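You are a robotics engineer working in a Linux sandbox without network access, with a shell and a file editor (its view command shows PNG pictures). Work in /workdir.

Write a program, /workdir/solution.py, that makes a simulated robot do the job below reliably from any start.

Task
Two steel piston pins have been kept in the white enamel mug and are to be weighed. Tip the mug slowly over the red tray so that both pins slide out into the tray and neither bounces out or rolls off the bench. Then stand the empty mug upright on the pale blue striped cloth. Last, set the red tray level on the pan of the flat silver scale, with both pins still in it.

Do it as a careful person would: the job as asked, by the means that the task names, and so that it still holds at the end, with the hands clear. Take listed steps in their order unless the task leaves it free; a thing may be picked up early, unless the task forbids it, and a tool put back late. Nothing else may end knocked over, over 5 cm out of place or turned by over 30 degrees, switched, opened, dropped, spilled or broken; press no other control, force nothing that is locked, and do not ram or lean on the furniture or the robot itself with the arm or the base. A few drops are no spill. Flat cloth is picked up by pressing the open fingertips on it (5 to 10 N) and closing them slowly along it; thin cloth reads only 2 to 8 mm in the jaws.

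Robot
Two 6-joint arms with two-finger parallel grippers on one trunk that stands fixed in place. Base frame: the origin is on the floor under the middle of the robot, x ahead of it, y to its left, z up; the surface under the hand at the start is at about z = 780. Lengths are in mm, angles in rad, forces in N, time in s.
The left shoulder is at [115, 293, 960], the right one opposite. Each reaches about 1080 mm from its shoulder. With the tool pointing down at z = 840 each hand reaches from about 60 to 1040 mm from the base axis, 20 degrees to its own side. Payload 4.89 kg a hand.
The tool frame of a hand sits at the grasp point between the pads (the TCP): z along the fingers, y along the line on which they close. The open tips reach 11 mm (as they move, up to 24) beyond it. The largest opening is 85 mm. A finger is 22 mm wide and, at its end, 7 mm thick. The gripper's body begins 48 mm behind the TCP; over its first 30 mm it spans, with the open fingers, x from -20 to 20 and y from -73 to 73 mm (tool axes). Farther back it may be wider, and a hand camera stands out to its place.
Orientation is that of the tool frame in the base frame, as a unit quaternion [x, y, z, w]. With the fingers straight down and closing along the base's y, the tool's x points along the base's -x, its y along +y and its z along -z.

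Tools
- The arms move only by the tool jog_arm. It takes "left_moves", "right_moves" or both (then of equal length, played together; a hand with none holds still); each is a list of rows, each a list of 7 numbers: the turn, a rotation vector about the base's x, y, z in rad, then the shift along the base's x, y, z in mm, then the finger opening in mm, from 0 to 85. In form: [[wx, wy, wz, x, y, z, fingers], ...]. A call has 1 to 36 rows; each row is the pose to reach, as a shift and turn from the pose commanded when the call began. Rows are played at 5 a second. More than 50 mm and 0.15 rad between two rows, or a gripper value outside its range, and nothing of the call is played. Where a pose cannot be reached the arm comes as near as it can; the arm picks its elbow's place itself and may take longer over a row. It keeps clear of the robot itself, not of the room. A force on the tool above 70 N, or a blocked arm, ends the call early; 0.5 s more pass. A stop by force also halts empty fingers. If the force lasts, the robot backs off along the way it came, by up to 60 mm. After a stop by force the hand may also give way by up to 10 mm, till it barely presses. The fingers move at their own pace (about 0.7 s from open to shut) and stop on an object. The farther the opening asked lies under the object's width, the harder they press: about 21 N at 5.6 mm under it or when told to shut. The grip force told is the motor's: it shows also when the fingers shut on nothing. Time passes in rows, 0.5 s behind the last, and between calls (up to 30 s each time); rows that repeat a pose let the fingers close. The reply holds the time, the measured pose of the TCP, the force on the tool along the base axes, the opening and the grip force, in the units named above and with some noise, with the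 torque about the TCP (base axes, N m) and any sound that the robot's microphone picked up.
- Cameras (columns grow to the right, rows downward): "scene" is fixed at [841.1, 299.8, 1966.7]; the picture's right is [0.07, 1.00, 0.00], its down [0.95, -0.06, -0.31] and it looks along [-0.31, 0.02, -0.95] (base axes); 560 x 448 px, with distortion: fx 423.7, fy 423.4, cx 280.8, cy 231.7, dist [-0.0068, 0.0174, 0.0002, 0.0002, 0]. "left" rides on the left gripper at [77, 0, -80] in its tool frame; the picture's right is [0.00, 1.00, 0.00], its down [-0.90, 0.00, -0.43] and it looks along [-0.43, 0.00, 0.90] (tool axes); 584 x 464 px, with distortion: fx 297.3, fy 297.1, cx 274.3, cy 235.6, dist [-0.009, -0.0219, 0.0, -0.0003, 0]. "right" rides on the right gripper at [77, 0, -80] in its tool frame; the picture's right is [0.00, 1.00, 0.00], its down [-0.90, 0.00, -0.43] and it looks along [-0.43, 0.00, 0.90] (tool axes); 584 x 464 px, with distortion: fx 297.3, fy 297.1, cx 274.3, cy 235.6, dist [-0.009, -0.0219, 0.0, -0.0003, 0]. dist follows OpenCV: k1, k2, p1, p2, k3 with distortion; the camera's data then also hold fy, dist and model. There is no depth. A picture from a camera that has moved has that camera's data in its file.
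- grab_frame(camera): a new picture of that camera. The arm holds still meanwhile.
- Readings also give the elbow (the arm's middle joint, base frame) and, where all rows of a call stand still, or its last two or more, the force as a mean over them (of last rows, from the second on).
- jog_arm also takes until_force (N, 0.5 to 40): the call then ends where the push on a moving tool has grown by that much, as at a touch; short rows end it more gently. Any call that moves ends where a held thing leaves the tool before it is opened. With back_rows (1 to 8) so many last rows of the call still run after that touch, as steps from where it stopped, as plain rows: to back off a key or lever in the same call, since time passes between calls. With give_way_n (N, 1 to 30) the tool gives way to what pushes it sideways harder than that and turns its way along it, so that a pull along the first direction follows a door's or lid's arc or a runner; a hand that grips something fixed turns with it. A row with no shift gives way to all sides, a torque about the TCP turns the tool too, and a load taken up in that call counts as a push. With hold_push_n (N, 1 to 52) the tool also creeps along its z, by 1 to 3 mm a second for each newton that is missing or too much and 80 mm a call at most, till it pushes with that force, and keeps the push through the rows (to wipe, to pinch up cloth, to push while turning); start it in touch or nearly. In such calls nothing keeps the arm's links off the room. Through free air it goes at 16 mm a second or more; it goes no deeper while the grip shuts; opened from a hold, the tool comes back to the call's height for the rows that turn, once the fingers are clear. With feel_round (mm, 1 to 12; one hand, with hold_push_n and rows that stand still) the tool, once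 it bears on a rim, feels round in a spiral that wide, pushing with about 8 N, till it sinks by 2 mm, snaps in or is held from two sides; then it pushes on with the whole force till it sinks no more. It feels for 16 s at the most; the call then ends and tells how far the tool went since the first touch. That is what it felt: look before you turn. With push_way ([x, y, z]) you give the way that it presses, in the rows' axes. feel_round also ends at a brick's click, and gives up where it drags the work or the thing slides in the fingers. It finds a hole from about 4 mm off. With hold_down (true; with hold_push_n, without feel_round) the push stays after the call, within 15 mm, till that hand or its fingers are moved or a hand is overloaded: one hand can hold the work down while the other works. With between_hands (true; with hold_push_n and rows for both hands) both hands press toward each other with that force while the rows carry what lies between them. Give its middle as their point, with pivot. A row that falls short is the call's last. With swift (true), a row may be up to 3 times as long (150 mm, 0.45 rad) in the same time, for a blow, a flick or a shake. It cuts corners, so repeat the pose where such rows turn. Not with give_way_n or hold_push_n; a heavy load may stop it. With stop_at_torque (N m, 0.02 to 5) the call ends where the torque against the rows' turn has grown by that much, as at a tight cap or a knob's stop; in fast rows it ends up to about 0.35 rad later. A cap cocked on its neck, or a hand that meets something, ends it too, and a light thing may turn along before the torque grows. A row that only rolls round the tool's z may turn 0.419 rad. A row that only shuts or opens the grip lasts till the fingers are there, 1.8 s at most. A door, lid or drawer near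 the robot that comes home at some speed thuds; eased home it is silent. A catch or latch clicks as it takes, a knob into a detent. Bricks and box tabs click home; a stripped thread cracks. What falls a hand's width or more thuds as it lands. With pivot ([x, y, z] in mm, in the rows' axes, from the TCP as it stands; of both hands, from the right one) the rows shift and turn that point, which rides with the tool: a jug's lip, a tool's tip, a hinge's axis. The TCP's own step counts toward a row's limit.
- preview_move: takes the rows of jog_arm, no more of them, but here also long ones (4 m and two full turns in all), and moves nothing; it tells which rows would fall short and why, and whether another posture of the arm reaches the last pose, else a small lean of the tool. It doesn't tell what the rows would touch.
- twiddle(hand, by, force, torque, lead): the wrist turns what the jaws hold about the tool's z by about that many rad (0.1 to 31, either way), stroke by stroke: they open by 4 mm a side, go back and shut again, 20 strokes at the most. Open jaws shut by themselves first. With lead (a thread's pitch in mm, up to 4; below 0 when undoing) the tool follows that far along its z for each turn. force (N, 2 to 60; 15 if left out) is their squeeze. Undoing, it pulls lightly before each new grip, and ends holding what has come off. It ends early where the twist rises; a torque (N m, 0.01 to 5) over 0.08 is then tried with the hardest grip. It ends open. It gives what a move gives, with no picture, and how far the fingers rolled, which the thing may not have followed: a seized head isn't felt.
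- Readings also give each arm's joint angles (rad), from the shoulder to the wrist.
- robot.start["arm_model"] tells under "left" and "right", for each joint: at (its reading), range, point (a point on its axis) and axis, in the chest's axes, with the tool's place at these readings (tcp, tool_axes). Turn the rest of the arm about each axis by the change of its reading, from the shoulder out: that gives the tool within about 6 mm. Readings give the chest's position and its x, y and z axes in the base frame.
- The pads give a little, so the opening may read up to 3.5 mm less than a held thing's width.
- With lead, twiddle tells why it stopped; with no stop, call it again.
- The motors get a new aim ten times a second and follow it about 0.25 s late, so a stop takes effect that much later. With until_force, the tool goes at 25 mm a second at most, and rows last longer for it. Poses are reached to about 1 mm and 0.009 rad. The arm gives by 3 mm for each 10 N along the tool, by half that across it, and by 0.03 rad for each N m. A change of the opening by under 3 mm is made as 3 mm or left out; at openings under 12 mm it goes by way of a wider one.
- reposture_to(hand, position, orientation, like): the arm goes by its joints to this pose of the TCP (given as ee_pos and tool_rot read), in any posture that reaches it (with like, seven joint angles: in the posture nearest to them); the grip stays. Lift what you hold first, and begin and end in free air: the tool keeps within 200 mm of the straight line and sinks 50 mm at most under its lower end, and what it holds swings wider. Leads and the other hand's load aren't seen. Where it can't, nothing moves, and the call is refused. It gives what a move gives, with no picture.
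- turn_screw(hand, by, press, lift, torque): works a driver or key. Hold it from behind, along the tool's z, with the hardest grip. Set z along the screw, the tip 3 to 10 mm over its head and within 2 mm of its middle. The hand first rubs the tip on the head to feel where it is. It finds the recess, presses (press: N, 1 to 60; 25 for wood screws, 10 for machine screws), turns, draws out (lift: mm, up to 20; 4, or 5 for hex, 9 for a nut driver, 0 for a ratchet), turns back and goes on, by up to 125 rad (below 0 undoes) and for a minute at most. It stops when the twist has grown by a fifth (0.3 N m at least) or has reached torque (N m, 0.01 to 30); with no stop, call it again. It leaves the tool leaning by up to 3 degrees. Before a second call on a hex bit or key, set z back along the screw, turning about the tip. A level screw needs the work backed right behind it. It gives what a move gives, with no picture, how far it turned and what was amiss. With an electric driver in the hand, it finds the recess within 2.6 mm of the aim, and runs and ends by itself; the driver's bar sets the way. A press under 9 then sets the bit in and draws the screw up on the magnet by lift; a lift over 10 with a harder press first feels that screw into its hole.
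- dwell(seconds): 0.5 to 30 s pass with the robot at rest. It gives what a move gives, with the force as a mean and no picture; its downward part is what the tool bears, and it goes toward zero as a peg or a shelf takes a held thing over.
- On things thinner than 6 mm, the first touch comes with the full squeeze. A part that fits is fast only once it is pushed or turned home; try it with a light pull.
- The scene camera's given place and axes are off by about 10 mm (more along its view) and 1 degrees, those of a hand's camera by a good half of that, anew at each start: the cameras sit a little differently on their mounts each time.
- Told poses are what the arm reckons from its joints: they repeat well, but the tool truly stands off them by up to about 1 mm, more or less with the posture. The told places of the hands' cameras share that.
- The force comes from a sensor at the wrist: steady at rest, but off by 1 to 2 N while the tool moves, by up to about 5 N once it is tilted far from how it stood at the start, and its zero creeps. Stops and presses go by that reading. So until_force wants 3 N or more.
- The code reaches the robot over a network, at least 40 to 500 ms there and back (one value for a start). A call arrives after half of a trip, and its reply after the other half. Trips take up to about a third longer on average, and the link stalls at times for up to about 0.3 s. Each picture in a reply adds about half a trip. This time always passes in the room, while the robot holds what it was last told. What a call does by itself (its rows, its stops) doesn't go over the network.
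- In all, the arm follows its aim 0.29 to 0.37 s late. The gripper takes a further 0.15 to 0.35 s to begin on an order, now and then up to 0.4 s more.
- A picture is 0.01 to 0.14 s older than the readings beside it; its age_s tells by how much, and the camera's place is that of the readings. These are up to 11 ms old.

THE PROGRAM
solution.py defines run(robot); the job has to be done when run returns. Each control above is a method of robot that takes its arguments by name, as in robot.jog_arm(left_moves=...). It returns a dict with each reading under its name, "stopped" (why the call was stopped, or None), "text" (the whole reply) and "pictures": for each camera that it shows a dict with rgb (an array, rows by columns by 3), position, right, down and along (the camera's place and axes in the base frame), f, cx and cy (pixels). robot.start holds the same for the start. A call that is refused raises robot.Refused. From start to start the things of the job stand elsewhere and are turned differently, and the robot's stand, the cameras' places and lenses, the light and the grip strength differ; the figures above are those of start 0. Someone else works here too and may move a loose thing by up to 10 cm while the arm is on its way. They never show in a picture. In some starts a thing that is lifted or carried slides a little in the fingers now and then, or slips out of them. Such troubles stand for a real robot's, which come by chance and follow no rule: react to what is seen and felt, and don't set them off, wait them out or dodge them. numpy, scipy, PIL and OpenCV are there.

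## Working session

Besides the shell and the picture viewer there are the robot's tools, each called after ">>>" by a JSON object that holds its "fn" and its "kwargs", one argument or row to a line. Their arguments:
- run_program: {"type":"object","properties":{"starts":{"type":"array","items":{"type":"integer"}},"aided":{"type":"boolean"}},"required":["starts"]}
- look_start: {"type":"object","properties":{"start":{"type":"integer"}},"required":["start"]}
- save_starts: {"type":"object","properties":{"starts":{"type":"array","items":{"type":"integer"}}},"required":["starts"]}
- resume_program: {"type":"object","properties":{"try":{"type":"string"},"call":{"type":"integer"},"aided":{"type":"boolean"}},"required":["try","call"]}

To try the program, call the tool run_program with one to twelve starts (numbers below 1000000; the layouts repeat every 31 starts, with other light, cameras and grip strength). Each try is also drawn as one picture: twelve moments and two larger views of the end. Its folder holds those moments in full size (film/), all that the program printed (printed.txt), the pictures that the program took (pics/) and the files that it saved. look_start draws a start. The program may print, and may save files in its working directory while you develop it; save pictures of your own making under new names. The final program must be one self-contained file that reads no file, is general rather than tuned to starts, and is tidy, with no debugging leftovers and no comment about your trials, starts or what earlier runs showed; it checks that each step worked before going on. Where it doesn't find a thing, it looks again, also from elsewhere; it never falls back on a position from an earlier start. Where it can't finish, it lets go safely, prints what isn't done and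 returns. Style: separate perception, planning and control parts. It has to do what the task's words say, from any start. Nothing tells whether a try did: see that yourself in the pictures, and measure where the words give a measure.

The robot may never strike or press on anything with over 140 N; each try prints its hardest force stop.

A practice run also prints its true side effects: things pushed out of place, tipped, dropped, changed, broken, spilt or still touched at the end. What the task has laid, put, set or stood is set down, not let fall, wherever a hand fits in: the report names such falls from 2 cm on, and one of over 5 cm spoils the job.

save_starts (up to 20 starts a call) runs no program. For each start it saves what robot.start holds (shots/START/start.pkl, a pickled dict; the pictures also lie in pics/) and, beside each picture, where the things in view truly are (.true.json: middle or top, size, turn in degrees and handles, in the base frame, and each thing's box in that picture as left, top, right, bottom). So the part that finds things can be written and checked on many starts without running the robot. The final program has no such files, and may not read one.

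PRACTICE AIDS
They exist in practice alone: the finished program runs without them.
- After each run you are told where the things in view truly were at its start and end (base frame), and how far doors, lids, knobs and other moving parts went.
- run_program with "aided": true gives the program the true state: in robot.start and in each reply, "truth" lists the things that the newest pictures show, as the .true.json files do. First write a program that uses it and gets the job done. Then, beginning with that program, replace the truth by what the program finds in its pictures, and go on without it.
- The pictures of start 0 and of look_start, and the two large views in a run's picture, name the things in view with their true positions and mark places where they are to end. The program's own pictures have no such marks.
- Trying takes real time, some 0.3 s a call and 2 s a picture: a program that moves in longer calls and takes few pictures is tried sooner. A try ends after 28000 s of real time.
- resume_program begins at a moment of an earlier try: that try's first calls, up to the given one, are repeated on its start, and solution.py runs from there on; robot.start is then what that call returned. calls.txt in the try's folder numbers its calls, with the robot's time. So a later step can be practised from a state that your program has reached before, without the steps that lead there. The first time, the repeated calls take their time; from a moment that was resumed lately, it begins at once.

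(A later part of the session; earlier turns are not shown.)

>>> {"fn": "run_program", "kwargs": {
  "starts": [1,2,3,6,12,15],
  "aided": true
}}

```text
start 1: the program ran to its end; ended at 145 s after 81 calls; force stops 0; side effects: none; picture: runs/008_start1/film.png
truly, at the start (base frame, mm): enamel mug middle [390.0, 375.0, 820.0], turned -90.0 degrees; red reject tray middle [460.0, 682.0, 802.0], turned -98.0 degrees; steel piston pin middle [374.0, 390.0, 817.0], turned -90.0 degrees; steel piston pin middle [406.0, 390.0, 817.0], turned -90.0 degrees; cotton rag middle [413.0, 148.0, 781.0], its own corners [[306.0, 245.0, 781.0], [314.0, 47.0, 781.0], [513.0, 55.0, 781.0], [505.0, 252.0, 781.0]], 100% lying open; bench scale pan top [868.0, 375.0, 798.0], turned -90.0 degrees; red stop knob middle [588.0, 509.0, 852.0], slid to 0.0 (shut 0.0, open 7.0); extractor switch middle [585.0, 442.0, 834.0], turned to 40.0 degrees (shut -40.0, open 40.0); green start button middle [588.0, 575.0, 826.0], slid to -0.0 (shut 0.0, open 2.0); grade dial middle [585.0, 378.0, 834.0], turned to -45.0 degrees (shut -45.0, open 45.0); blue reset button middle [588.0, 319.0, 826.0], slid to -0.0 (shut 0.0, open 2.0)
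truly, at the end (base frame, mm): enamel mug middle [414.0, 132.0, 821.0], turned -89.0 degrees; red reject tray middle [862.0, 374.0, 820.0], turned -90.0 degrees; steel piston pin middle [814.0, 351.0, 815.0], turned 0.0 degrees; steel piston pin middle [840.0, 349.0, 815.0], turned 180.0 degrees; cotton rag middle [413.0, 148.0, 781.0], its own corners [[306.0, 245.0, 781.0], [314.0, 47.0, 781.0], [513.0, 55.0, 781.0], [505.0, 252.0, 781.0]], 100% lying open; bench scale pan top [868.0, 375.0, 798.0], turned -90.0 degrees; bench scale middle [850.0, 375.0, 789.0], turned -90.0 degrees; bench scale tare button middle [764.0, 320.0, 799.0], slid to -0.0 (shut 0.0, open 2.0); computer mouse middle [735.0, 550.0, 802.0], turned -78.0 degrees; small cleaning brush middle [690.0, 350.0, 797.0], turned -90.0 degrees; orange bottle lid middle [1006.0, 674.0, 915.0], turned 90.0 degrees; blue mouse mat middle [775.0, 593.0, 781.0], turned -78.0 degrees; silver piston middle [833.0, 660.0, 821.0], turned -30.0 degrees; dark piston middle [906.0, 172.0, 822.0], turned 135.0 degrees; dark piston middle [803.0, 172.0, 822.0], turned -90.0 degrees; red stop knob middle [588.0, 509.0, 852.0], slid to 0.0 (shut 0.0, open 7.0)
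truly, parts that move: red stop knob slides from 0 (shut) to 7 (open) mm: 0 at the start, 0 to 0 on the way, 0 at the end; extractor switch turns from -40 (shut) to 40 (open) degrees: 40 at the start, 40 to 40 on the way, 40 at the end; green start button slides from 0 (shut) to 2 (open) mm: -0 at the start, -0 to -0 on the way, -0 at the end; grade dial turns from -45 (shut) to 45 (open) degrees: -45 at the start, -45 to -45 on the way, -45 at the end; blue reset button slides from 0 (shut) to 2 (open) mm: -0 at the start, -0 to -0 on the way, -0 at the end; bench scale tare button slides from 0 (shut) to 2 (open) mm: -0 at the start, -0 to -0 on the way, -0 at the end
 t | pan [868, 375, 798] y-90.0 t
pins 94.9 w 85.2 F 0.9  | mug [414, 132, 821] y-89.0 t0 | tray [460, 682, 802] y-98.0 t0 | pin [435, 659, 797] y-13.0 t90 | pin [469, 657, 797] y-4.0 t90 | rag [413, 148, 781] y t | pan [868, 375, 798] y-90.0 t
pins [[ 26.3 -21.6]
 [ 23.5  12.4]] [-5.0, 4.0]
pretray 98.4 w 16.8 F 0.2  | mug [414, 132, 821] y-89.0 t0 | tray [460, 682, 802] y-98.0 t0 | pin [435, 659, 797] y-13.0 t90 | pin [469, 657, 797] y-4.0 t90 | rag [413, 148, 781] y t | pan [868, 375, 798] y-90.0 t
tilt1 107.4 w 4.0 F -1.3  | mug [414, 132, 821] y-89.0 t0 | tray [452, 683, 808] y-98.0 t5 | pin [401, 666, 798] y-8.0 t90 | pin [427, 661, 801] y172.0 t90 | rag [413, 148, 781] y t | pan [868, 375, 798] y-90.0 t
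flat 111.8 w 16.8 F 0.3  | mug [414, 132, 821] y-89.0 t0 | tray [454, 683, 802] y-98.0 t0 | pin [403, 666, 797] y-8.0 t90 | pin [428, 661, 797] y172.0 t90 | rag [413, 148, 781] y t | pan [868, 375, 798] y-90.0 t
pins [[ 23.8 -54.2]
 [ 25.2 -28.8]] [0.0, 0.0]
traylift 120.3 w 4.0 F -5.6  | mug [414, 132, 821] y-89.0 t0 | tray [453, 683, 819] y-98.0 t5 | pin [403, 666, 809] y-8.0 t90 | pin [429, 661, 811] y172.0 t90 | rag [413, 148, 781] y t | pan [868, 375, 798] y-90.0 t
traylift2 123.5 w 4.0 F -5.5  | mug [414, 132, 821] y-89.0 t0 | tray [453, 684, 914] y-98.0 t4 | pin [402, 667, 905] y-9.0 t90 | pin [428, 662, 907] y172.0 t90 | rag [413, 148, 781] y t | pan [868, 375, 798] y-90.0 t
place 262.0 270.0 [-0.1  1.1  0.7  1.8  1.6  1.5]
overscale 131.3 w 4.0 F -5.5  | mug [414, 132, 821] y-89.0 t0 | tray [861, 375, 914] y-90.0 t4 | pin [814, 351, 906] y0.0 t90 | pin [839, 349, 907] y-180.0 t90 | rag [413, 148, 781] y t | pan [868, 375, 798] y-90.0 t
STOP 137.0 stopped in row 8 (left hand): the force on the tool changed by as much as was asked; the commanded pose now lies on the row's line, as far along as the tool got w 4.0
onscale 137.0 w 4.0 F -3.8  | mug [414, 132, 821] y-89.0 t0 | tray [862, 374, 821] y-90.0 t0 | pin [814, 351, 815] y0.0 t90 | pin [840, 349, 815] y180.0 t90 | rag [413, 148, 781] y t | pan [868, 375, 798] y-90.0 t
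final 143.8 w 85.2 F 0.7  | mug [414, 132, 821] y-89.0 t0 | tray [862, 374, 820] y-90.0 t0 | pin [814, 351, 815] y0.0 t90 | pin [840, 349, 815] y180.0 t90 | rag [413, 148, 781] y t | pan [868, 375, 798] y-90.0 t
finalscene 143.8 w 85.2 F 0.7  | mug [414, 132, 821] y-89.0 t0 | tray [862, 374, 820] y-90.0 t0 | pin [814, 351, 815] y0.0 t90 | pin [840, 349, 815] y180.0 t90 | rag [413, 148, 781] y t | pan [868, 375, 798] y-90.0 t

start 2: the program ran to its end; ended at 174 s after 86 calls; force stops 0; side effects: none; picture: runs/008_start2/film.png
truly, at the start (base frame, mm): enamel mug middle [340.0, 325.0, 820.0], turned -90.0 degrees; red reject tray middle [379.0, 697.0, 802.0], turned 71.0 degrees; steel piston pin middle [324.0, 340.0, 817.0], turned -90.0 degrees; steel piston pin middle [356.0, 340.0, 817.0], turned -90.0 degrees; cotton rag middle [363.0, 98.0, 781.0], its own corners [[256.0, 195.0, 781.0], [264.0, -3.0, 781.0], [463.0, 5.0, 781.0], [455.0, 202.0, 781.0]], 100% lying open; bench scale pan top [818.0, 325.0, 798.0], turned -90.0 degrees; red stop knob middle [538.0, 459.0, 852.0], slid to 0.0 (shut 0.0, open 7.0); green start button middle [538.0, 525.0, 826.0], slid to -0.0 (shut 0.0, open 2.0); extractor switch middle [535.0, 392.0, 834.0], turned to 40.0 degrees (shut -40.0, open 40.0); white lot card middle [555.0, -60.0, 781.0], turned -87.0 degrees; ink pad middle [600.0, 110.0, 788.0], turned -90.0 degrees; grade dial middle [535.0, 328.0, 834.0], turned to -45.0 degrees (shut -45.0, open 45.0); blue reset button middle [538.0, 269.0, 826.0], slid to -0.0 (shut 0.0, open 2.0); rubber stamp middle [630.0, 209.0, 819.0], turned -90.0 degrees; dark piston middle [753.0, 20.0, 822.0], turned -15.0 degrees
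truly, at the end (base frame, mm): enamel mug middle [363.0, 70.0, 821.0], turned -90.0 degrees; red reject tray middle [824.0, 325.0, 820.0], turned 90.0 degrees; steel piston pin middle [867.0, 339.0, 815.0], turned -170.0 degrees; steel piston pin middle [841.0, 332.0, 815.0], turned -169.0 degrees; cotton rag middle [363.0, 99.0, 781.0], its own corners [[257.0, 195.0, 781.0], [265.0, -2.0, 781.0], [464.0, 6.0, 781.0], [455.0, 203.0, 781.0]], 100% lying open; bench scale pan top [818.0, 325.0, 798.0], turned -90.0 degrees; bench scale middle [800.0, 325.0, 789.0], turned -90.0 degrees; bench scale tare button middle [714.0, 270.0, 799.0], slid to -0.0 (shut 0.0, open 2.0); computer mouse middle [685.0, 500.0, 802.0], turned -78.0 degrees; small cleaning brush middle [640.0, 300.0, 797.0], turned -90.0 degrees; orange bottle lid middle [956.0, 624.0, 915.0], turned 90.0 degrees; blue mouse mat middle [725.0, 543.0, 781.0], turned -78.0 degrees; silver piston middle [783.0, 610.0, 821.0], turned -30.0 degrees; dark piston middle [856.0, 122.0, 822.0], turned 135.0 degrees; dark piston middle [753.0, 122.0, 822.0], turned -90.0 degrees; red stop knob middle [538.0, 459.0, 852.0], slid to 0.0 (shut 0.0, open 7.0)
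truly, parts that move: red stop knob slides from 0 (shut) to 7 (open) mm: 0 at the start, 0 to 0 on the way, 0 at the end; green start button slides from 0 (shut) to 2 (open) mm: -0 at the start, -0 to -0 on the way, -0 at the end; extractor switch turns from -40 (shut) to 40 (open) degrees: 40 at the start, 40 to 40 on the way, 40 at the end; grade dial turns from -45 (shut) to 45 (open) degrees: -45 at the start, -45 to -45 on the way, -45 at the end; blue reset button slides from 0 (shut) to 2 (open) mm: -0 at the start, -0 to -0 on the way, -0 at the end; bench scale tare button slides from 0 (shut) to 2 (open) mm: -0 at the start, -0 to -0 on the way, -0 at the end
 w 85.2 F 0.0  | mug [363, 70, 821] y-90.0 t0 | tray [379, 695, 802] y71.0 t0 | pin [395, 697, 797] y-4.0 t90 | pin [365, 697, 797] y-179.0 t90 | rag [363, 99, 781] y t | pan [818, 325, 798] y-90.0 t
pins [[ -7.1  14.5]
 [  2.7 -13.9]] [np.float64(15.0), np.float64(20.0)]
pretray 126.4 w 17.2 F 0.6  | mug [363, 70, 821] y-90.0 t0 | tray [379, 695, 802] y71.0 t0 | pin [395, 697, 797] y-4.0 t90 | pin [365, 697, 797] y-179.0 t90 | rag [363, 99, 781] y t | pan [818, 325, 798] y-90.0 t
tilt1 135.4 w 4.0 F -0.5  | mug [363, 70, 821] y-90.0 t0 | tray [388, 692, 808] y71.0 t5 | pin [432, 692, 799] y171.0 t89 | pin [405, 694, 801] y176.0 t89 | rag [363, 99, 781] y t | pan [818, 325, 798] y-90.0 t
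flat 139.9 w 16.8 F 0.4  | mug [363, 70, 821] y-90.0 t0 | tray [384, 693, 802] y71.0 t0 | pin [429, 693, 797] y171.0 t90 | pin [394, 696, 797] y173.0 t90 | rag [363, 99, 781] y t | pan [818, 325, 798] y-90.0 t
pins [[-14.4  47.9]
 [ -5.8  13.9]] [np.float64(10.0), np.float64(12.0)]
traylift 148.1 w 4.0 F -5.1  | mug [363, 70, 821] y-90.0 t0 | tray [385, 692, 819] y71.0 t4 | pin [430, 692, 810] y172.0 t89 | pin [403, 694, 812] y175.0 t89 | rag [363, 99, 781] y t | pan [818, 325, 798] y-90.0 t
traylift2 151.2 w 4.0 F -4.9  | mug [363, 70, 821] y-90.0 t0 | tray [385, 692, 915] y71.0 t4 | pin [430, 692, 907] y172.0 t89 | pin [403, 694, 909] y175.0 t89 | rag [363, 99, 781] y t | pan [818, 325, 798] y-90.0 t
place 251.0 270.0 [-0.1  0.7  1.5  2.2  1.6  1.5]
overscale 159.9 w 4.0 F -5.5  | mug [363, 70, 821] y-90.0 t0 | tray [825, 325, 914] y90.0 t4 | pin [866, 340, 905] y-169.0 t89 | pin [841, 333, 907] y-165.0 t89 | rag [363, 99, 781] y t | pan [818, 325, 798] y-90.0 t
STOP 165.8 stopped in row 8 (left hand): the force on the tool changed by as much as was asked; the commanded pose now lies on the row's line, as far along as the tool got w 4.0
onscale 165.8 w 4.0 F -1.8  | mug [363, 70, 821] y-90.0 t0 | tray [824, 325, 820] y90.0 t0 | pin [867, 339, 815] y-170.0 t90 | pin [841, 332, 815] y-169.0 t90 | rag [363, 99, 781] y t | pan [818, 325, 798] y-90.0 t
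final 172.6 w 84.8 F 0.3  | mug [363, 70, 821] y-90.0 t0 | tray [824, 325, 820] y90.0 t0 | pin [867, 339, 815] y-170.0 t90 | pin [841, 332, 815] y-169.0 t90 | rag [363, 99, 781] y t | pan [818, 325, 798] y-90.0 t
finalscene 172.6 w 84.8 F 0.3  | mug [363, 70, 821] y-90.0 t0 | tray [824, 325, 820] y90.0 t0 | pin [867, 339, 815] y-170.0 t90 | pin [841, 332, 815] y-169.0 t90 | rag [363, 99, 781] y t | pan [818, 325, 798] y-90.0 t

start 3: the program ran to its end; ended at 169 s after 84 calls; force stops 0; side effects: none; picture: runs/008_start3/film.png
truly, at the start (base frame, mm): enamel mug middle [340.0, 325.0, 820.0], turned -90.0 degrees; red reject tray middle [302.0, 811.0, 802.0], turned -172.0 degrees; steel piston pin middle [324.0, 340.0, 817.0], turned -90.0 degrees; steel piston pin middle [356.0, 340.0, 817.0], turned -90.0 degrees; cotton rag middle [363.0, 98.0, 781.0], its own corners [[256.0, 195.0, 781.0], [264.0, -3.0, 781.0], [463.0, 5.0, 781.0], [455.0, 202.0, 781.0]], 100% lying open; bench scale pan top [818.0, 325.0, 798.0], turned -90.0 degrees; red stop knob middle [538.0, 459.0, 852.0], slid to 0.0 (shut 0.0, open 7.0); green start button middle [538.0, 525.0, 826.0], slid to -0.0 (shut 0.0, open 2.0); extractor switch middle [535.0, 392.0, 834.0], turned to 40.0 degrees (shut -40.0, open 40.0); dark piston middle [657.0, 763.0, 822.0], turned 28.0 degrees; grade dial middle [535.0, 328.0, 834.0], turned to -45.0 degrees (shut -45.0, open 45.0); computer mouse middle [685.0, 500.0, 802.0], turned -78.0 degrees
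truly, at the end (base frame, mm): enamel mug middle [363.0, 82.0, 821.0], turned -90.0 degrees; red reject tray middle [812.0, 324.0, 820.0], turned -90.0 degrees; steel piston pin middle [764.0, 302.0, 815.0], turned 0.0 degrees; steel piston pin middle [794.0, 307.0, 815.0], turned -180.0 degrees; cotton rag middle [363.0, 98.0, 781.0], its own corners [[256.0, 195.0, 781.0], [264.0, -3.0, 781.0], [463.0, 5.0, 781.0], [455.0, 202.0, 781.0]], 100% lying open; bench scale pan top [818.0, 325.0, 798.0], turned -90.0 degrees; bench scale middle [800.0, 325.0, 789.0], turned -90.0 degrees; bench scale tare button middle [714.0, 270.0, 799.0], slid to -0.0 (shut 0.0, open 2.0); computer mouse middle [685.0, 500.0, 802.0], turned -78.0 degrees; small cleaning brush middle [640.0, 300.0, 797.0], turned -90.0 degrees; orange bottle lid middle [956.0, 624.0, 915.0], turned 90.0 degrees; blue mouse mat middle [725.0, 543.0, 781.0], turned -78.0 degrees; silver piston middle [783.0, 610.0, 821.0], turned -30.0 degrees; dark piston middle [856.0, 122.0, 822.0], turned 135.0 degrees; dark piston middle [753.0, 122.0, 822.0], turned -90.0 degrees; red stop knob middle [538.0, 459.0, 852.0], slid to 0.0 (shut 0.0, open 7.0)
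truly, parts that move: red stop knob slides from 0 (shut) to 7 (open) mm: 0 at the start, 0 to 0 on the way, 0 at the end; green start button slides from 0 (shut) to 2 (open) mm: -0 at the start, -0 to -0 on the way, -0 at the end; extractor switch turns from -40 (shut) to 40 (open) degrees: 40 at the start, 40 to 40 on the way, 40 at the end; grade dial turns from -45 (shut) to 45 (open) degrees: -45 at the start, -45 to -45 on the way, -45 at the end; blue reset button slides from 0 (shut) to 2 (open) mm: -0 at the start, -0 to -0 on the way, -0 at the end; bench scale tare button slides from 0 (shut) to 2 (open) mm: -0 at the start, -0 to -0 on the way, -0 at the end; gauge needle turns from 0 (shut) to 342 (open) degrees: -0 at the start, -0 to -0 on the way, -0 at the end
 y t | pan [818, 325, 798] y-90.0 t
pins 116.4 w 85.2 F 0.2  | mug [363, 82, 821] y-90.0 t0 | tray [302, 811, 802] y-172.0 t0 | pin [275, 838, 797] y-86.0 t90 | pin [277, 782, 797] y-96.0 t90 | rag [363, 98, 781] y t | pan [818, 325, 798] y-90.0 t
pins [[ 23.  -30.5]
 [ 28.8  25.2]] [-4.0, -14.0]
pretray 119.8 w 16.8 F 0.2  | mug [363, 82, 821] y-90.0 t0 | tray [302, 811, 802] y-172.0 t0 | pin [275, 838, 797] y-86.0 t90 | pin [277, 782, 797] y-96.0 t90 | rag [363, 98, 781] y t | pan [818, 325, 798] y-90.0 t
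tilt1 129.0 w 3.9 F -1.4  | mug [363, 82, 821] y-90.0 t0 | tray [300, 820, 808] y-172.0 t5 | pin [271, 864, 798] y-82.0 t90 | pin [280, 837, 801] y95.0 t90 | rag [363, 98, 781] y t | pan [818, 325, 798] y-90.0 t
flat 133.6 w 16.8 F -0.1  | mug [363, 82, 821] y-90.0 t0 | tray [301, 817, 802] y-172.0 t0 | pin [272, 862, 797] y-82.0 t90 | pin [281, 835, 797] y95.0 t90 | rag [363, 98, 781] y t | pan [818, 325, 798] y-90.0 t
pins [[ 22.6 -54.7]
 [ 17.5 -26.7]] [0.0, -3.0]
traylift 141.7 w 3.9 F -5.5  | mug [363, 82, 821] y-90.0 t0 | tray [301, 818, 820] y-172.0 t4 | pin [272, 862, 811] y-82.0 t90 | pin [281, 835, 813] y96.0 t90 | rag [363, 98, 781] y t | pan [818, 325, 798] y-90.0 t
traylift2 144.9 w 3.9 F -6.1  | mug [363, 82, 821] y-90.0 t0 | tray [301, 818, 915] y-172.0 t3 | pin [272, 862, 906] y-82.0 t90 | pin [281, 837, 908] y97.0 t90 | rag [363, 98, 781] y t | pan [818, 325, 798] y-90.0 t
place 188.0 270.0 [-0.   0.9  1.   1.9  1.6  1.5]
overscale 155.4 w 3.9 F -4.3  | mug [363, 82, 821] y-90.0 t0 | tray [811, 325, 914] y-90.0 t4 | pin [764, 302, 905] y0.0 t90 | pin [790, 308, 907] y180.0 t90 | rag [363, 98, 781] y t | pan [818, 325, 798] y-90.0 t
STOP 161.2 stopped in row 8 (left hand): the force on the tool changed by as much as was asked; the commanded pose now lies on the row's line, as far along as the tool got w 3.9
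onscale 161.2 w 3.9 F -3.8  | mug [363, 82, 821] y-90.0 t0 | tray [813, 324, 821] y-90.0 t0 | pin [765, 302, 815] y0.0 t90 | pin [795, 307, 815] y-180.0 t90 | rag [363, 98, 781] y t | pan [818, 325, 798] y-90.0 t
final 167.9 w 85.2 F -0.9  | mug [363, 82, 821] y-90.0 t0 | tray [812, 324, 820] y-90.0 t0 | pin [764, 302, 815] y0.0 t90 | pin [794, 307, 815] y-180.0 t90 | rag [363, 98, 781] y t | pan [818, 325, 798] y-90.0 t
finalscene 167.9 w 85.2 F -0.9  | mug [363, 82, 821] y-90.0 t0 | tray [812, 324, 820] y-90.0 t0 | pin [764, 302, 815] y0.0 t90 | pin [794, 307, 815] y-180.0 t90 | rag [363, 98, 781] y t | pan [818, 325, 798] y-90.0 t

start 6: the program ran to its end; ended at 123 s after 72 calls; force stops 2, the hardest at 70 N; side effects: none; picture: runs/008_start6/film.png
truly, at the start (base frame, mm): enamel mug middle [340.0, 225.0, 820.0], turned -90.0 degrees; red reject tray middle [308.0, 557.0, 802.0], turned -73.0 degrees; steel piston pin middle [324.0, 240.0, 817.0], turned -90.0 degrees; steel piston pin middle [356.0, 240.0, 817.0], turned -90.0 degrees; cotton rag middle [363.0, -2.0, 781.0], its own corners [[256.0, 95.0, 781.0], [264.0, -103.0, 781.0], [463.0, -95.0, 781.0], [455.0, 102.0, 781.0]], 100% lying open; bench scale pan top [818.0, 225.0, 798.0], turned -90.0 degrees; green start button middle [538.0, 425.0, 826.0], slid to -0.0 (shut 0.0, open 2.0); red stop knob middle [538.0, 359.0, 852.0], slid to 0.0 (shut 0.0, open 7.0); blue reset button middle [538.0, 169.0, 826.0], slid to -0.0 (shut 0.0, open 2.0); dark piston middle [657.0, 663.0, 822.0], turned 28.0 degrees; grade dial middle [535.0, 228.0, 834.0], turned to -45.0 degrees (shut -45.0, open 45.0); ink pad middle [600.0, 10.0, 788.0], turned -90.0 degrees; extractor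 switch middle [535.0, 293.0, 834.0], turned to 40.0 degrees (shut -40.0, open 40.0)
truly, at the end (base frame, mm): enamel mug middle [363.0, -18.0, 821.0], turned -90.0 degrees; red reject tray middle [303.0, 656.0, 802.0], turned -91.0 degrees; steel piston pin middle [290.0, 621.0, 797.0], turned -180.0 degrees; steel piston pin middle [336.0, 624.0, 797.0], turned 176.0 degrees; cotton rag middle [363.0, -2.0, 781.0], its own corners [[256.0, 95.0, 781.0], [264.0, -102.0, 781.0], [463.0, -95.0, 781.0], [455.0, 102.0, 781.0]], 100% lying open; bench scale pan top [818.0, 225.0, 798.0], turned -90.0 degrees; green start button middle [538.0, 425.0, 826.0], slid to -0.0 (shut 0.0, open 2.0); red stop knob middle [538.0, 359.0, 852.0], slid to 0.0 (shut 0.0, open 7.0); extractor switch middle [535.0, 293.0, 834.0], turned to 40.0 degrees (shut -40.0, open 40.0); dark piston middle [657.0, 663.0, 822.0], turned 28.0 degrees
truly, parts that move: green start button slides from 0 (shut) to 2 (open) mm: -0 at the start, -0 to -0 on the way, -0 at the end; red stop knob slides from 0 (shut) to 7 (open) mm: 0 at the start, 0 to 0 on the way, 0 at the end; blue reset button slides from 0 (shut) to 2 (open) mm: -0 at the start, -0 to -0 on the way, -0 at the end; grade dial turns from -45 (shut) to 45 (open) degrees: -45 at the start, -45 to -45 on the way, -45 at the end; extractor switch turns from -40 (shut) to 40 (open) degrees: 40 at the start, 40 to 40 on the way, 40 at the end; bench scale tare button slides from 0 (shut) to 2 (open) mm: -0 at the start, -0 to -0 on the way, -0 at the end; gauge needle turns from 0 (shut) to 342 (open) degrees: -0 at the start, -0 to -0 on the way, -0 at the end
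-0.595, 0.0, 0.01]
left_contact_force: [5.4, -8.8, 24.3]
left_ft_torque: [-0.41, -0.37, -0.2]
left_grip_width: 17.6
left_gripper_force: 1.7
left_joint angles: [-1.11, -0.571, 0.0, 2.754, 2.164, 1.574, 0.757]
left_elbow: [-36.1, 211.1, 1318.1]
left hand out of reach, approached as far as the arm can: row 1 (row 1: the arm would meet the robot's body; short by 3.0 mm and 0.0 rad)
right_ee_pos: [419.8, -420.7, 1180.1]
right_tool_rot: [0.0, 1.0, 0.001, 0.001]
right_contact_force: [1.2, 1.5, 0.0]
right_ft_torque: [-0.19, 0.18, -0.01]
right_grip_width: 85.2
right_gripper_force: 0.0
right_joint angles: [-0.382, -0.368, 0.0, 1.77, 1.403, 1.571, -0.382]
right_elbow: [-78.9, -357.0, 1356.9]
left joints allow a turn about the tool's z of: [3.84, -2.269]
chest position: [-0.0, -0.4, 960.0]
chest axes: [[1.0, 0.0, 0.0001], [0.0, 1.0, 0.0006], [-0.0001, -0.0006, 1.0]]
OFF [262.1 527.9 848.6 287.    0.7  -0.9] [246.1 564.6 812.  287.    0.   -0. ] time_s: 115.1
left_ee_pos: [262.1, 527.9, 848.6]
left_tool_rot: [0.804, -0.595, 0.0, 0.01]
left_contact_force: [5.4, -10.2, 27.6]
left_ft_torque: [-0.43, -0.39, -0.17]
left_grip_width: 17.6
left_gripper_force: 2.7
left_joint angles: [-1.114, -0.569, 0.0, 2.754, 2.164, 1.573, 0.754]
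left_elbow: [-35.0, 211.1, 1318.1]
left hand out of reach, approached as far as the arm can: row 1 (row 1: the arm would meet the robot's body; short by 4.0 mm and 0.0 rad)
right_ee_pos: [419.7, -420.8, 1180.1]
right_tool_rot: [0.0, 1.0, 0.001, 0.0]
right_contact_force: [1.1, 1.6, -0.2]
right_ft_torque: [-0.22, 0.17, -0.01]
right_grip_width: 85.2
right_gripper_force: 0.0
right_joint angles: [-0.382, -0.367, 0.0, 1.77, 1.403, 1.571, -0.382]
right_elbow: [-78.9, -357.0, 1356.9]
left joints allow a turn about the tool's z of: [3.84, -2.269]
chest position: [-0.3, -0.6, 960.2]
chest axes: [[1.0, 0.0, 0.0001], [0.0, 1.0, 0.0007], [-0.0001, -0.0007, 1.0]]
STOP 120.2 stopped in row 15 (left hand): the force on the tool passed its limit at 70 N (the readings are from after the stop); the commanded pose is now the measured one w 0.0
traylift 120.2 w 0.0 F 4.7  | mug [363, -18, 821] y-90.0 t0 | tray [303, 656, 802] y-91.0 t0 | pin [290, 621, 797] y-180.0 t90 | pin [336, 624, 797] y176.0 t90 | rag [363, -2, 781] y t | pan [818, 225, 798] y-90.0 t
traylift2 122.5 w 0.0 F -0.4  | mug [363, -18, 821] y-90.0 t0 | tray [303, 656, 802] y-91.0 t0 | pin [290, 621, 797] y-180.0 t90 | pin [336, 624, 797] y176.0 t90 | rag [363, -2, 781] y t | pan [818, 225, 798] y-90.0 t

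start 12: the program crashed; ended at 31 s after 27 calls; force stops 0; side effects: mug is still touched; picture: runs/008_start12/film.png
truly, at the start (base frame, mm): enamel mug middle [340.0, 275.0, 820.0], turned -90.0 degrees; red reject tray middle [356.0, 488.0, 802.0], turned -148.0 degrees; steel piston pin middle [324.0, 290.0, 817.0], turned -90.0 degrees; steel piston pin middle [356.0, 290.0, 817.0], turned -90.0 degrees; cotton rag middle [363.0, 48.0, 781.0], its own corners [[256.0, 145.0, 781.0], [264.0, -53.0, 781.0], [463.0, -45.0, 781.0], [455.0, 152.0, 781.0]], 100% lying open; bench scale pan top [818.0, 275.0, 798.0], turned -90.0 degrees; red stop knob middle [538.0, 409.0, 852.0], slid to 0.0 (shut 0.0, open 7.0); green start button middle [538.0, 475.0, 826.0], slid to -0.0 (shut 0.0, open 2.0); extractor switch middle [535.0, 343.0, 834.0], turned to 40.0 degrees (shut -40.0, open 40.0); blue reset button middle [538.0, 219.0, 826.0], slid to -0.0 (shut 0.0, open 2.0); ink pad middle [600.0, 60.0, 788.0], turned -90.0 degrees; grade dial middle [535.0, 278.0, 834.0], turned to -45.0 degrees (shut -45.0, open 45.0); rubber stamp middle [630.0, 159.0, 819.0], turned -90.0 degrees; white lot card middle [555.0, -110.0, 781.0], turned -87.0 degrees; dark piston middle [753.0, 72.0, 822.0], turned -90.0 degrees; dark piston middle [753.0, -30.0, 822.0], turned -15.0 degrees
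truly, at the end (base frame, mm): enamel mug middle [341.0, 275.0, 885.0], turned -89.0 degrees; red reject tray middle [356.0, 488.0, 802.0], turned -148.0 degrees; steel piston pin middle [324.0, 290.0, 882.0], turned -89.0 degrees; steel piston pin middle [356.0, 290.0, 882.0], turned -89.0 degrees; cotton rag middle [363.0, 48.0, 781.0], its own corners [[256.0, 145.0, 781.0], [264.0, -53.0, 781.0], [463.0, -45.0, 781.0], [455.0, 152.0, 781.0]], 100% lying open; bench scale pan top [818.0, 275.0, 798.0], turned -90.0 degrees; grade dial middle [535.0, 278.0, 834.0], turned to -45.0 degrees (shut -45.0, open 45.0); extractor switch middle [535.0, 343.0, 834.0], turned to 40.0 degrees (shut -40.0, open 40.0); blue reset button middle [538.0, 219.0, 826.0], slid to -0.0 (shut 0.0, open 2.0); red stop knob middle [538.0, 409.0, 852.0], slid to 0.0 (shut 0.0, open 7.0); green start button middle [538.0, 475.0, 826.0], slid to -0.0 (shut 0.0, open 2.0); small cleaning brush middle [640.0, 250.0, 797.0], turned -90.0 degrees; rubber stamp middle [630.0, 159.0, 819.0], turned -90.0 degrees; ink pad middle [600.0, 60.0, 788.0], turned -90.0 degrees; computer mouse middle [685.0, 450.0, 802.0], turned -78.0 degrees; bench scale tare button middle [714.0, 220.0, 799.0], slid to -0.0 (shut 0.0, open 2.0)
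truly, parts that move: red stop knob slides from 0 (shut) to 7 (open) mm: 0 at the start, 0 to 0 on the way, 0 at the end; green start button slides from 0 (shut) to 2 (open) mm: -0 at the start, -0 to -0 on the way, -0 at the end; extractor switch turns from -40 (shut) to 40 (open) degrees: 40 at the start, 40 to 40 on the way, 40 at the end; blue reset button slides from 0 (shut) to 2 (open) mm: -0 at the start, -0 to -0 on the way, -0 at the end; grade dial turns from -45 (shut) to 45 (open) degrees: -45 at the start, -45 to -45 on the way, -45 at the end; gauge needle turns from 0 (shut) to 342 (open) degrees: -0 at the start, -0 to -0 on the way, -0 at the end; bench scale tare button slides from 0 (shut) to 2 (open) mm: -0 at the start, -0 to -0 on the way, -0 at the end
, 817] y-90.0 t0 | pin [356, 290, 817] y-90.0 t0 | rag [363, 48, 781] y t | pan [818, 275, 798] y-90.0 t
NO ROUTE [ 294.4  328.7 1036.3  320.    11.5    0. ]
cal3 13.7 w 85.3 F 0.3  | mug [340, 275, 820] y-90.0 t0 | tray [356, 488, 802] y-148.0 t0 | pin [324, 290, 817] y-90.0 t0 | pin [356, 290, 817] y-90.0 t0 | rag [363, 48, 781] y t | pan [818, 275, 798] y-90.0 t
cal4 16.9 w 85.3 F 0.7  | mug [340, 275, 820] y-90.0 t0 | tray [356, 488, 802] y-148.0 t0 | pin [324, 290, 817] y-90.0 t0 | pin [356, 290, 817] y-90.0 t0 | rag [363, 48, 781] y t | pan [818, 275, 798] y-90.0 t
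mugtop 19.0 w 85.3 F 0.2  | mug [340, 275, 820] y-90.0 t0 | tray [356, 488, 802] y-148.0 t0 | pin [324, 290, 817] y-90.0 t0 | pin [356, 290, 817] y-90.0 t0 | rag [363, 48, 781] y t | pan [818, 275, 798] y-90.0 t
grasp MugGrip(tcp=array([-4.4,  0. , 51.3]), pitch=62, handle=0) [340.  294.9 831.3 270.   62.    0. ]
pregrasp 22.3 w 85.3 F 1.6  | mug [340, 275, 820] y-90.0 t0 | tray [356, 488, 802] y-148.0 t0 | pin [324, 290, 817] y-90.0 t0 | pin [356, 290, 817] y-90.0 t0 | rag [363, 48, 781] y t | pan [818, 275, 798] y-90.0 t
ingrasp 25.8 w 85.3 F 1.5  | mug [340, 275, 820] y-90.0 t0 | tray [356, 488, 802] y-148.0 t0 | pin [324, 290, 817] y-90.0 t0 | pin [356, 290, 817] y-90.0 t0 | rag [363, 48, 781] y t | pan [818, 275, 798] y-90.0 t
gripped 27.9 w 79.9 F 1.7  | mug [340, 275, 820] y-90.0 t0 | tray [356, 488, 802] y-148.0 t0 | pin [324, 290, 817] y-90.0 t0 | pin [356, 290, 817] y-90.0 t0 | rag [363, 48, 781] y t | pan [818, 275, 798] y-90.0 t
lifted 29.6 w 79.9 F -4.7  | mug [341, 275, 839] y-90.0 t1 | tray [356, 488, 802] y-148.0 t0 | pin [325, 290, 836] y-90.0 t1 | pin [357, 290, 836] y-90.0 t1 | rag [363, 48, 781] y t | pan [818, 275, 798] y-90.0 t
lifted2 31.2 w 79.9 F -5.0  | mug [341, 275, 885] y-89.0 t1 | tray [356, 488, 802] y-148.0 t0 | pin [324, 290, 882] y-89.0 t1 | pin [356, 290, 882] y-89.0 t1 | rag [363, 48, 781] y t | pan [818, 275, 798] y-90.0 t
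None Thing(xy=array([356., 488.]), yaw=-148.0)
Traceback (most recent call last):
  File "solution.py", line 377, in run
    try: job(robot,log)
         ~~~^^^^^^^^^^^
  File "solution.py", line 425, in job
    a=pour.approach(grip,tray())
      ^^^^^^^^^^^^^
AttributeError: 'NoneType' object has no attribute 'approach'

start 15: the program ran to its end; ended at 115 s after 71 calls; force stops 0; side effects: mug was dropped, not set down; picture: runs/008_start15/film.png
truly, at the start (base frame, mm): enamel mug middle [340.0, 325.0, 820.0], turned -90.0 degrees; red reject tray middle [329.0, 513.0, 802.0], turned -22.0 degrees; steel piston pin middle [324.0, 340.0, 817.0], turned -90.0 degrees; steel piston pin middle [356.0, 340.0, 817.0], turned -90.0 degrees; cotton rag middle [363.0, 98.0, 781.0], its own corners [[256.0, 195.0, 781.0], [264.0, -3.0, 781.0], [463.0, 5.0, 781.0], [455.0, 202.0, 781.0]], 100% lying open; bench scale pan top [818.0, 325.0, 798.0], turned -90.0 degrees; white lot card middle [555.0, -60.0, 781.0], turned -87.0 degrees; ink pad middle [600.0, 110.0, 788.0], turned -90.0 degrees; red stop knob middle [538.0, 459.0, 852.0], slid to 0.0 (shut 0.0, open 7.0); blue reset button middle [538.0, 269.0, 826.0], slid to -0.0 (shut 0.0, open 2.0); rubber stamp middle [630.0, 209.0, 819.0], turned -90.0 degrees; dark piston middle [753.0, 20.0, 822.0], turned -15.0 degrees; extractor switch middle [535.0, 392.0, 834.0], turned to 40.0 degrees (shut -40.0, open 40.0); green start button middle [538.0, 525.0, 826.0], slid to -0.0 (shut 0.0, open 2.0); dark piston middle [753.0, -82.0, 822.0], turned 60.0 degrees; dark piston middle [753.0, 122.0, 822.0], turned -90.0 degrees
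truly, at the end (base frame, mm): enamel mug middle [446.0, 545.0, 820.0], turned -107.0 degrees; red reject tray middle [302.0, 597.0, 802.0], turned -13.0 degrees; steel piston pin middle [244.0, 622.0, 797.0], turned 39.0 degrees; steel piston pin middle [283.0, 631.0, 797.0], turned 55.0 degrees; cotton rag middle [363.0, 91.0, 781.0], its own corners [[254.0, 185.0, 781.0], [267.0, -12.0, 781.0], [465.0, 0.0, 781.0], [453.0, 197.0, 781.0]], 100% lying open; bench scale pan top [818.0, 325.0, 798.0], turned -90.0 degrees; green start button middle [538.0, 525.0, 826.0], slid to -0.0 (shut 0.0, open 2.0); red stop knob middle [538.0, 459.0, 852.0], slid to 0.0 (shut 0.0, open 7.0); extractor switch middle [535.0, 392.0, 834.0], turned to 40.0 degrees (shut -40.0, open 40.0); grade dial middle [535.0, 328.0, 834.0], turned to -45.0 degrees (shut -45.0, open 45.0); blue reset button middle [538.0, 269.0, 826.0], slid to -0.0 (shut 0.0, open 2.0); keyboard drawer middle [358.0, 230.0, 650.0], slid to 0.0 (shut 0.0, open 240.0); computer mouse middle [685.0, 500.0, 802.0], turned -78.0 degrees
truly, parts that move: red stop knob slides from 0 (shut) to 7 (open) mm: 0 at the start, 0 to 0 on the way, 0 at the end; blue reset button slides from 0 (shut) to 2 (open) mm: -0 at the start, -0 to -0 on the way, -0 at the end; extractor switch turns from -40 (shut) to 40 (open) degrees: 40 at the start, 40 to 40 on the way, 40 at the end; green start button slides from 0 (shut) to 2 (open) mm: -0 at the start, -0 to -0 on the way, -0 at the end; grade dial turns from -45 (shut) to 45 (open) degrees: -45 at the start, -45 to -45 on the way, -45 at the end; bench scale tare button slides from 0 (shut) to 2 (open) mm: -0 at the start, -0 to -0 on the way, -0 at the end; keyboard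 drawer slides from 0 (shut) to 240 (open) mm: 0 at the start, 0 to 0 on the way, 0 at the end
oints allow a turn about the tool's z of: [1.571, -4.363]
chest position: [-0.2, -0.5, 959.8]
chest axes: [[1.0, 0.0, 0.0003], [0.0, 1.0, 0.0004], [-0.0003, -0.0004, 1.0]]
OFF [258.7 550.4 842.6 167.1   0.    0.7] [260.1 553.3 833.  167.    0.    3. ] time_s: 112.4
left_ee_pos: [258.7, 550.4, 842.6]
left_tool_rot: [0.112, 0.994, -0.006, -0.001]
left_contact_force: [-2.5, -6.5, 25.4]
left_ft_torque: [-0.3, 0.13, 0.03]
left_grip_width: 0.0
left_gripper_force: 18.5
left_joint angles: [-1.182, -0.503, 0.0, 2.754, 2.238, 1.569, -1.407]
left_elbow: [-11.1, 228.0, 1332.1]
left hand out of reach, approached as far as the arm can: row 2 (row 2: the arm would meet the robot's body; short by 5.0 mm and 0.0 rad)
right_ee_pos: [419.6, -420.6, 1179.6]
right_tool_rot: [0.0, 1.0, 0.0, 0.0]
right_contact_force: [-0.2, 0.1, -0.1]
right_ft_torque: [-0.02, -0.03, 0.01]
right_grip_width: 85.2
right_gripper_force: 0.0
right_joint angles: [-0.38, -0.367, 0.0, 1.772, 1.403, 1.571, -0.38]
right_elbow: [-78.8, -357.1, 1357.0]
left joints allow a turn about the tool's z of: [1.571, -4.363]
chest position: [-0.2, -0.7, 959.8]
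chest axes: [[1.0, 0.0, 0.0003], [0.0, 1.0, 0.0006], [-0.0003, -0.0006, 1.0]]
traylift 112.4 w 0.0 F 25.4  | mug [446, 545, 820] y-107.0 t0 | tray [302, 597, 802] y-13.0 t0 | pin [244, 622, 797] y39.0 t90 | pin [283, 631, 797] y55.0 t90 | rag [363, 91, 781] y t | pan [818, 325, 798] y-90.0 t
OFF [259.8 553.9 919.9 166.6  -0.1   2.5] [260.1 553.3 928.  167.    0.    3. ] time_s: 115.0
left_ee_pos: [259.8, 553.9, 919.9]
left_tool_rot: [0.117, 0.993, -0.022, -0.002]
left_contact_force: [-0.2, -0.4, 0.0]
left_ft_torque: [0.06, -0.03, -0.01]
left_grip_width: 0.0
left_gripper_force: 19.0
left_joint angles: [-1.19, -0.661, 0.0, 2.567, 1.864, 1.564, -1.426]
left_elbow: [-29.9, 174.9, 1295.0]
right_ee_pos: [420.1, -420.1, 1179.8]
right_tool_rot: [0.0, 1.0, 0.0, 0.0]
right_contact_force: [-0.2, 0.3, 0.2]
right_ft_torque: [-0.05, -0.04, 0.02]
right_grip_width: 85.2
right_gripper_force: 0.0
right_joint angles: [-0.38, -0.367, 0.0, 1.772, 1.403, 1.571, -0.38]
right_elbow: [-78.8, -357.1, 1357.0]
left joints allow a turn about the tool's z of: [1.571, -4.363]
chest position: [-0.0, -0.3, 959.8]
chest axes: [[1.0, 0.0, 0.0], [0.0, 1.0, 0.0001], [0.0, -0.0001, 1.0]]
traylift2 115.0 w 0.0 F 0.0  | mug [446, 545, 820] y-107.0 t0 | tray [302, 597, 802] y-13.0 t0 | pin [244, 622, 797] y39.0 t90 | pin [283, 631, 797] y55.0 t90 | rag [363, 91, 781] y t | pan [818, 325, 798] y-90.0 t
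```

```bash
cd /workdir; ls; ls dev runs tools; cat dev/0_head.py
```

```text
dev
pics
runs
shots
solution.py
start0
tools
view
dev:
0_head.py
2_plan.py
collect.py
kin.py

runs:
002_start0
003_start0
004_start0
005_start0
006_start0
007_start0
008_start1
008_start12
008_start15
008_start2
008_start3
008_start6

tools:
cams.py
lib0.py
meas.py
mont.py
summ.py
"""Tip two piston pins from a mug into a tray, stand the mug on a cloth, set the tray on a scale.

The left hand does the work. Lengths are in mm and angles in degrees unless stated.
A tool pose is [x, y, z, heading, pitch, roll]: heading is the compass direction of the
camera side of the hand, and a positive pitch points the fingers toward that direction.
"""
from dataclasses import dataclass, field
from itertools import combinations, product

import cv2
import numpy as np
from scipy.optimize import least_squares
from scipy.spatial.transform import Rotation

# ======================================================================================
# The things and their sizes
# ======================================================================================

BENCH = 780.0
CLUTTER_TOP = BENCH + 90.0

MUG_HEIGHT = 80.0
MUG_RADIUS = 40.0
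MUG_RIM = 43.0
HANDLE_HALF_WIDTH = 7.0
HANDLE_OUTLINE = np.array([[45, 70], [53, 73], [62, 71], [70, 64], [74, 52], [72, 41],
                           [65, 31], [54, 23], [42, 18]], float)

TRAY_HEIGHT = 45.0
TRAY_FLOOR = 4.0
TRAY_RIM = np.array([110.0, 65.0])
TRAY_FOOT = np.array([103.0, 58.0])
TRAY_INSIDE = np.array([100.0, 55.0])
TRAY_WALL = 57.0

PIN_RADIUS = 13.0
PIN_LENGTH = 66.0
PIN_WEIGHT = 1.7
TRAY_WEIGHT = 1.3

CLOTH_HALF = 100.0
SCALE_HALF = np.array([103.0, 75.0])
SCALE_TOP = BENCH + 18.0
PAN_OFFSET = 18.0

CAMERA_PLACE = np.array([77.0, 0.0, -80.0])
CAMERA_LEAN = 25.5

X, Y, Z = np.eye(3)


@dataclass
class Thing:
    """Where a thing stands: its middle on the bench and the direction of its own x axis."""
    xy: np.ndarray
    yaw: float = 0.0

    def to_base(self, local):
        return np.asarray(local, float) @ turn(Z, self.yaw)[:2, :2].T + self.xy

    def to_local(self, points):
        return (np.asarray(points, float)[..., :2] - self.xy) @ turn(Z, self.yaw)[:2, :2]

    def distance(self, other):
        return float(np.linalg.norm(self.xy - other.xy))


@dataclass
class MugGrip:
    """The mug in the fingers. In the mug's frame z is its axis and x the hand's heading."""
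    tcp: np.ndarray
    pitch: float
    handle: float


def turn(axis, degrees):
    x, y, z = axis
    cross = np.array([[0.0, -z, y], [z, 0.0, -x], [-y, x, 0.0]])
    angle = np.radians(degrees)
    return np.eye(3) + np.sin(angle) * cross + (1 - np.cos(angle)) * cross @ cross


def wrap(degrees, period=360.0):
    return (degrees + period / 2) % period - period / 2


def direction(degrees):
    angle = np.radians(degrees)
    return np.stack([np.cos(angle), np.sin(angle)], -1)


def bearing(vector):
    return float(np.degrees(np.arctan2(vector[1], vector[0])))


def tool_axes(pose):
    return turn(Z, pose[3]) @ turn(Y, -pose[4]) @ turn(X, pose[5]) @ np.diag([1.0, -1.0, -1.0])


def shifted(pose, shift):
    return pose + np.r_[shift, 0, 0, 0]


def box_corners(xs, ys, zs):
    return np.array(list(product(xs, ys, zs)), float)


def circle(radius, z, count=24):
    return np.c_[radius * direction(np.arange(count) * 360.0 / count), np.full(count, z)]


def box_distance(points, half, corner=0.0):
    """Signed distance of plane points from a rectangle with rounded corners."""
    out = np.abs(points) - (half - corner)
    return np.linalg.norm(np.maximum(out, 0), axis=-1) + np.minimum(out.max(-1), 0) - corner


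def gripper_parts(opening):
    """Convex parts of the gripper, as corner points in the tool frame."""
    gap = opening / 2
    tip = 11 + 13 * np.sqrt(max(1 - opening / 85, 0))
    parts = [box_corners((-20, 20), (-42, 42), (-78, -48))]
    for side in (-1, 1):
        parts.append(box_corners((-12, 12), (side * gap, side * (gap + 8)), (tip - 38, tip)))
        parts.append(np.vstack([
            box_corners((-20, 20), (side * gap, side * (gap + 24)), (tip - 34,)),
            box_corners((-20, 20), (side * 10, side * max(gap + 31, 62)), (-78, -48))]))
    return parts


def mug_parts(handle):
    """Body and handle of the mug, as points in the mug's frame."""
    body = [circle(MUG_RADIUS, z) for z in (0, 19, 38, 57)] + [circle(MUG_RIM, z) for z in (76, 80)]
    strap = [[r, side * HANDLE_HALF_WIDTH, z] for r, z in HANDLE_OUTLINE for side in (-1, 1)]
    return [np.vstack(body), np.array(strap) @ turn(Z, handle).T]


def mug_in_tool(points, grip):
    return (points - grip.tcp) @ tool_axes([0, 0, 0, 0, grip.pitch, 0])
```

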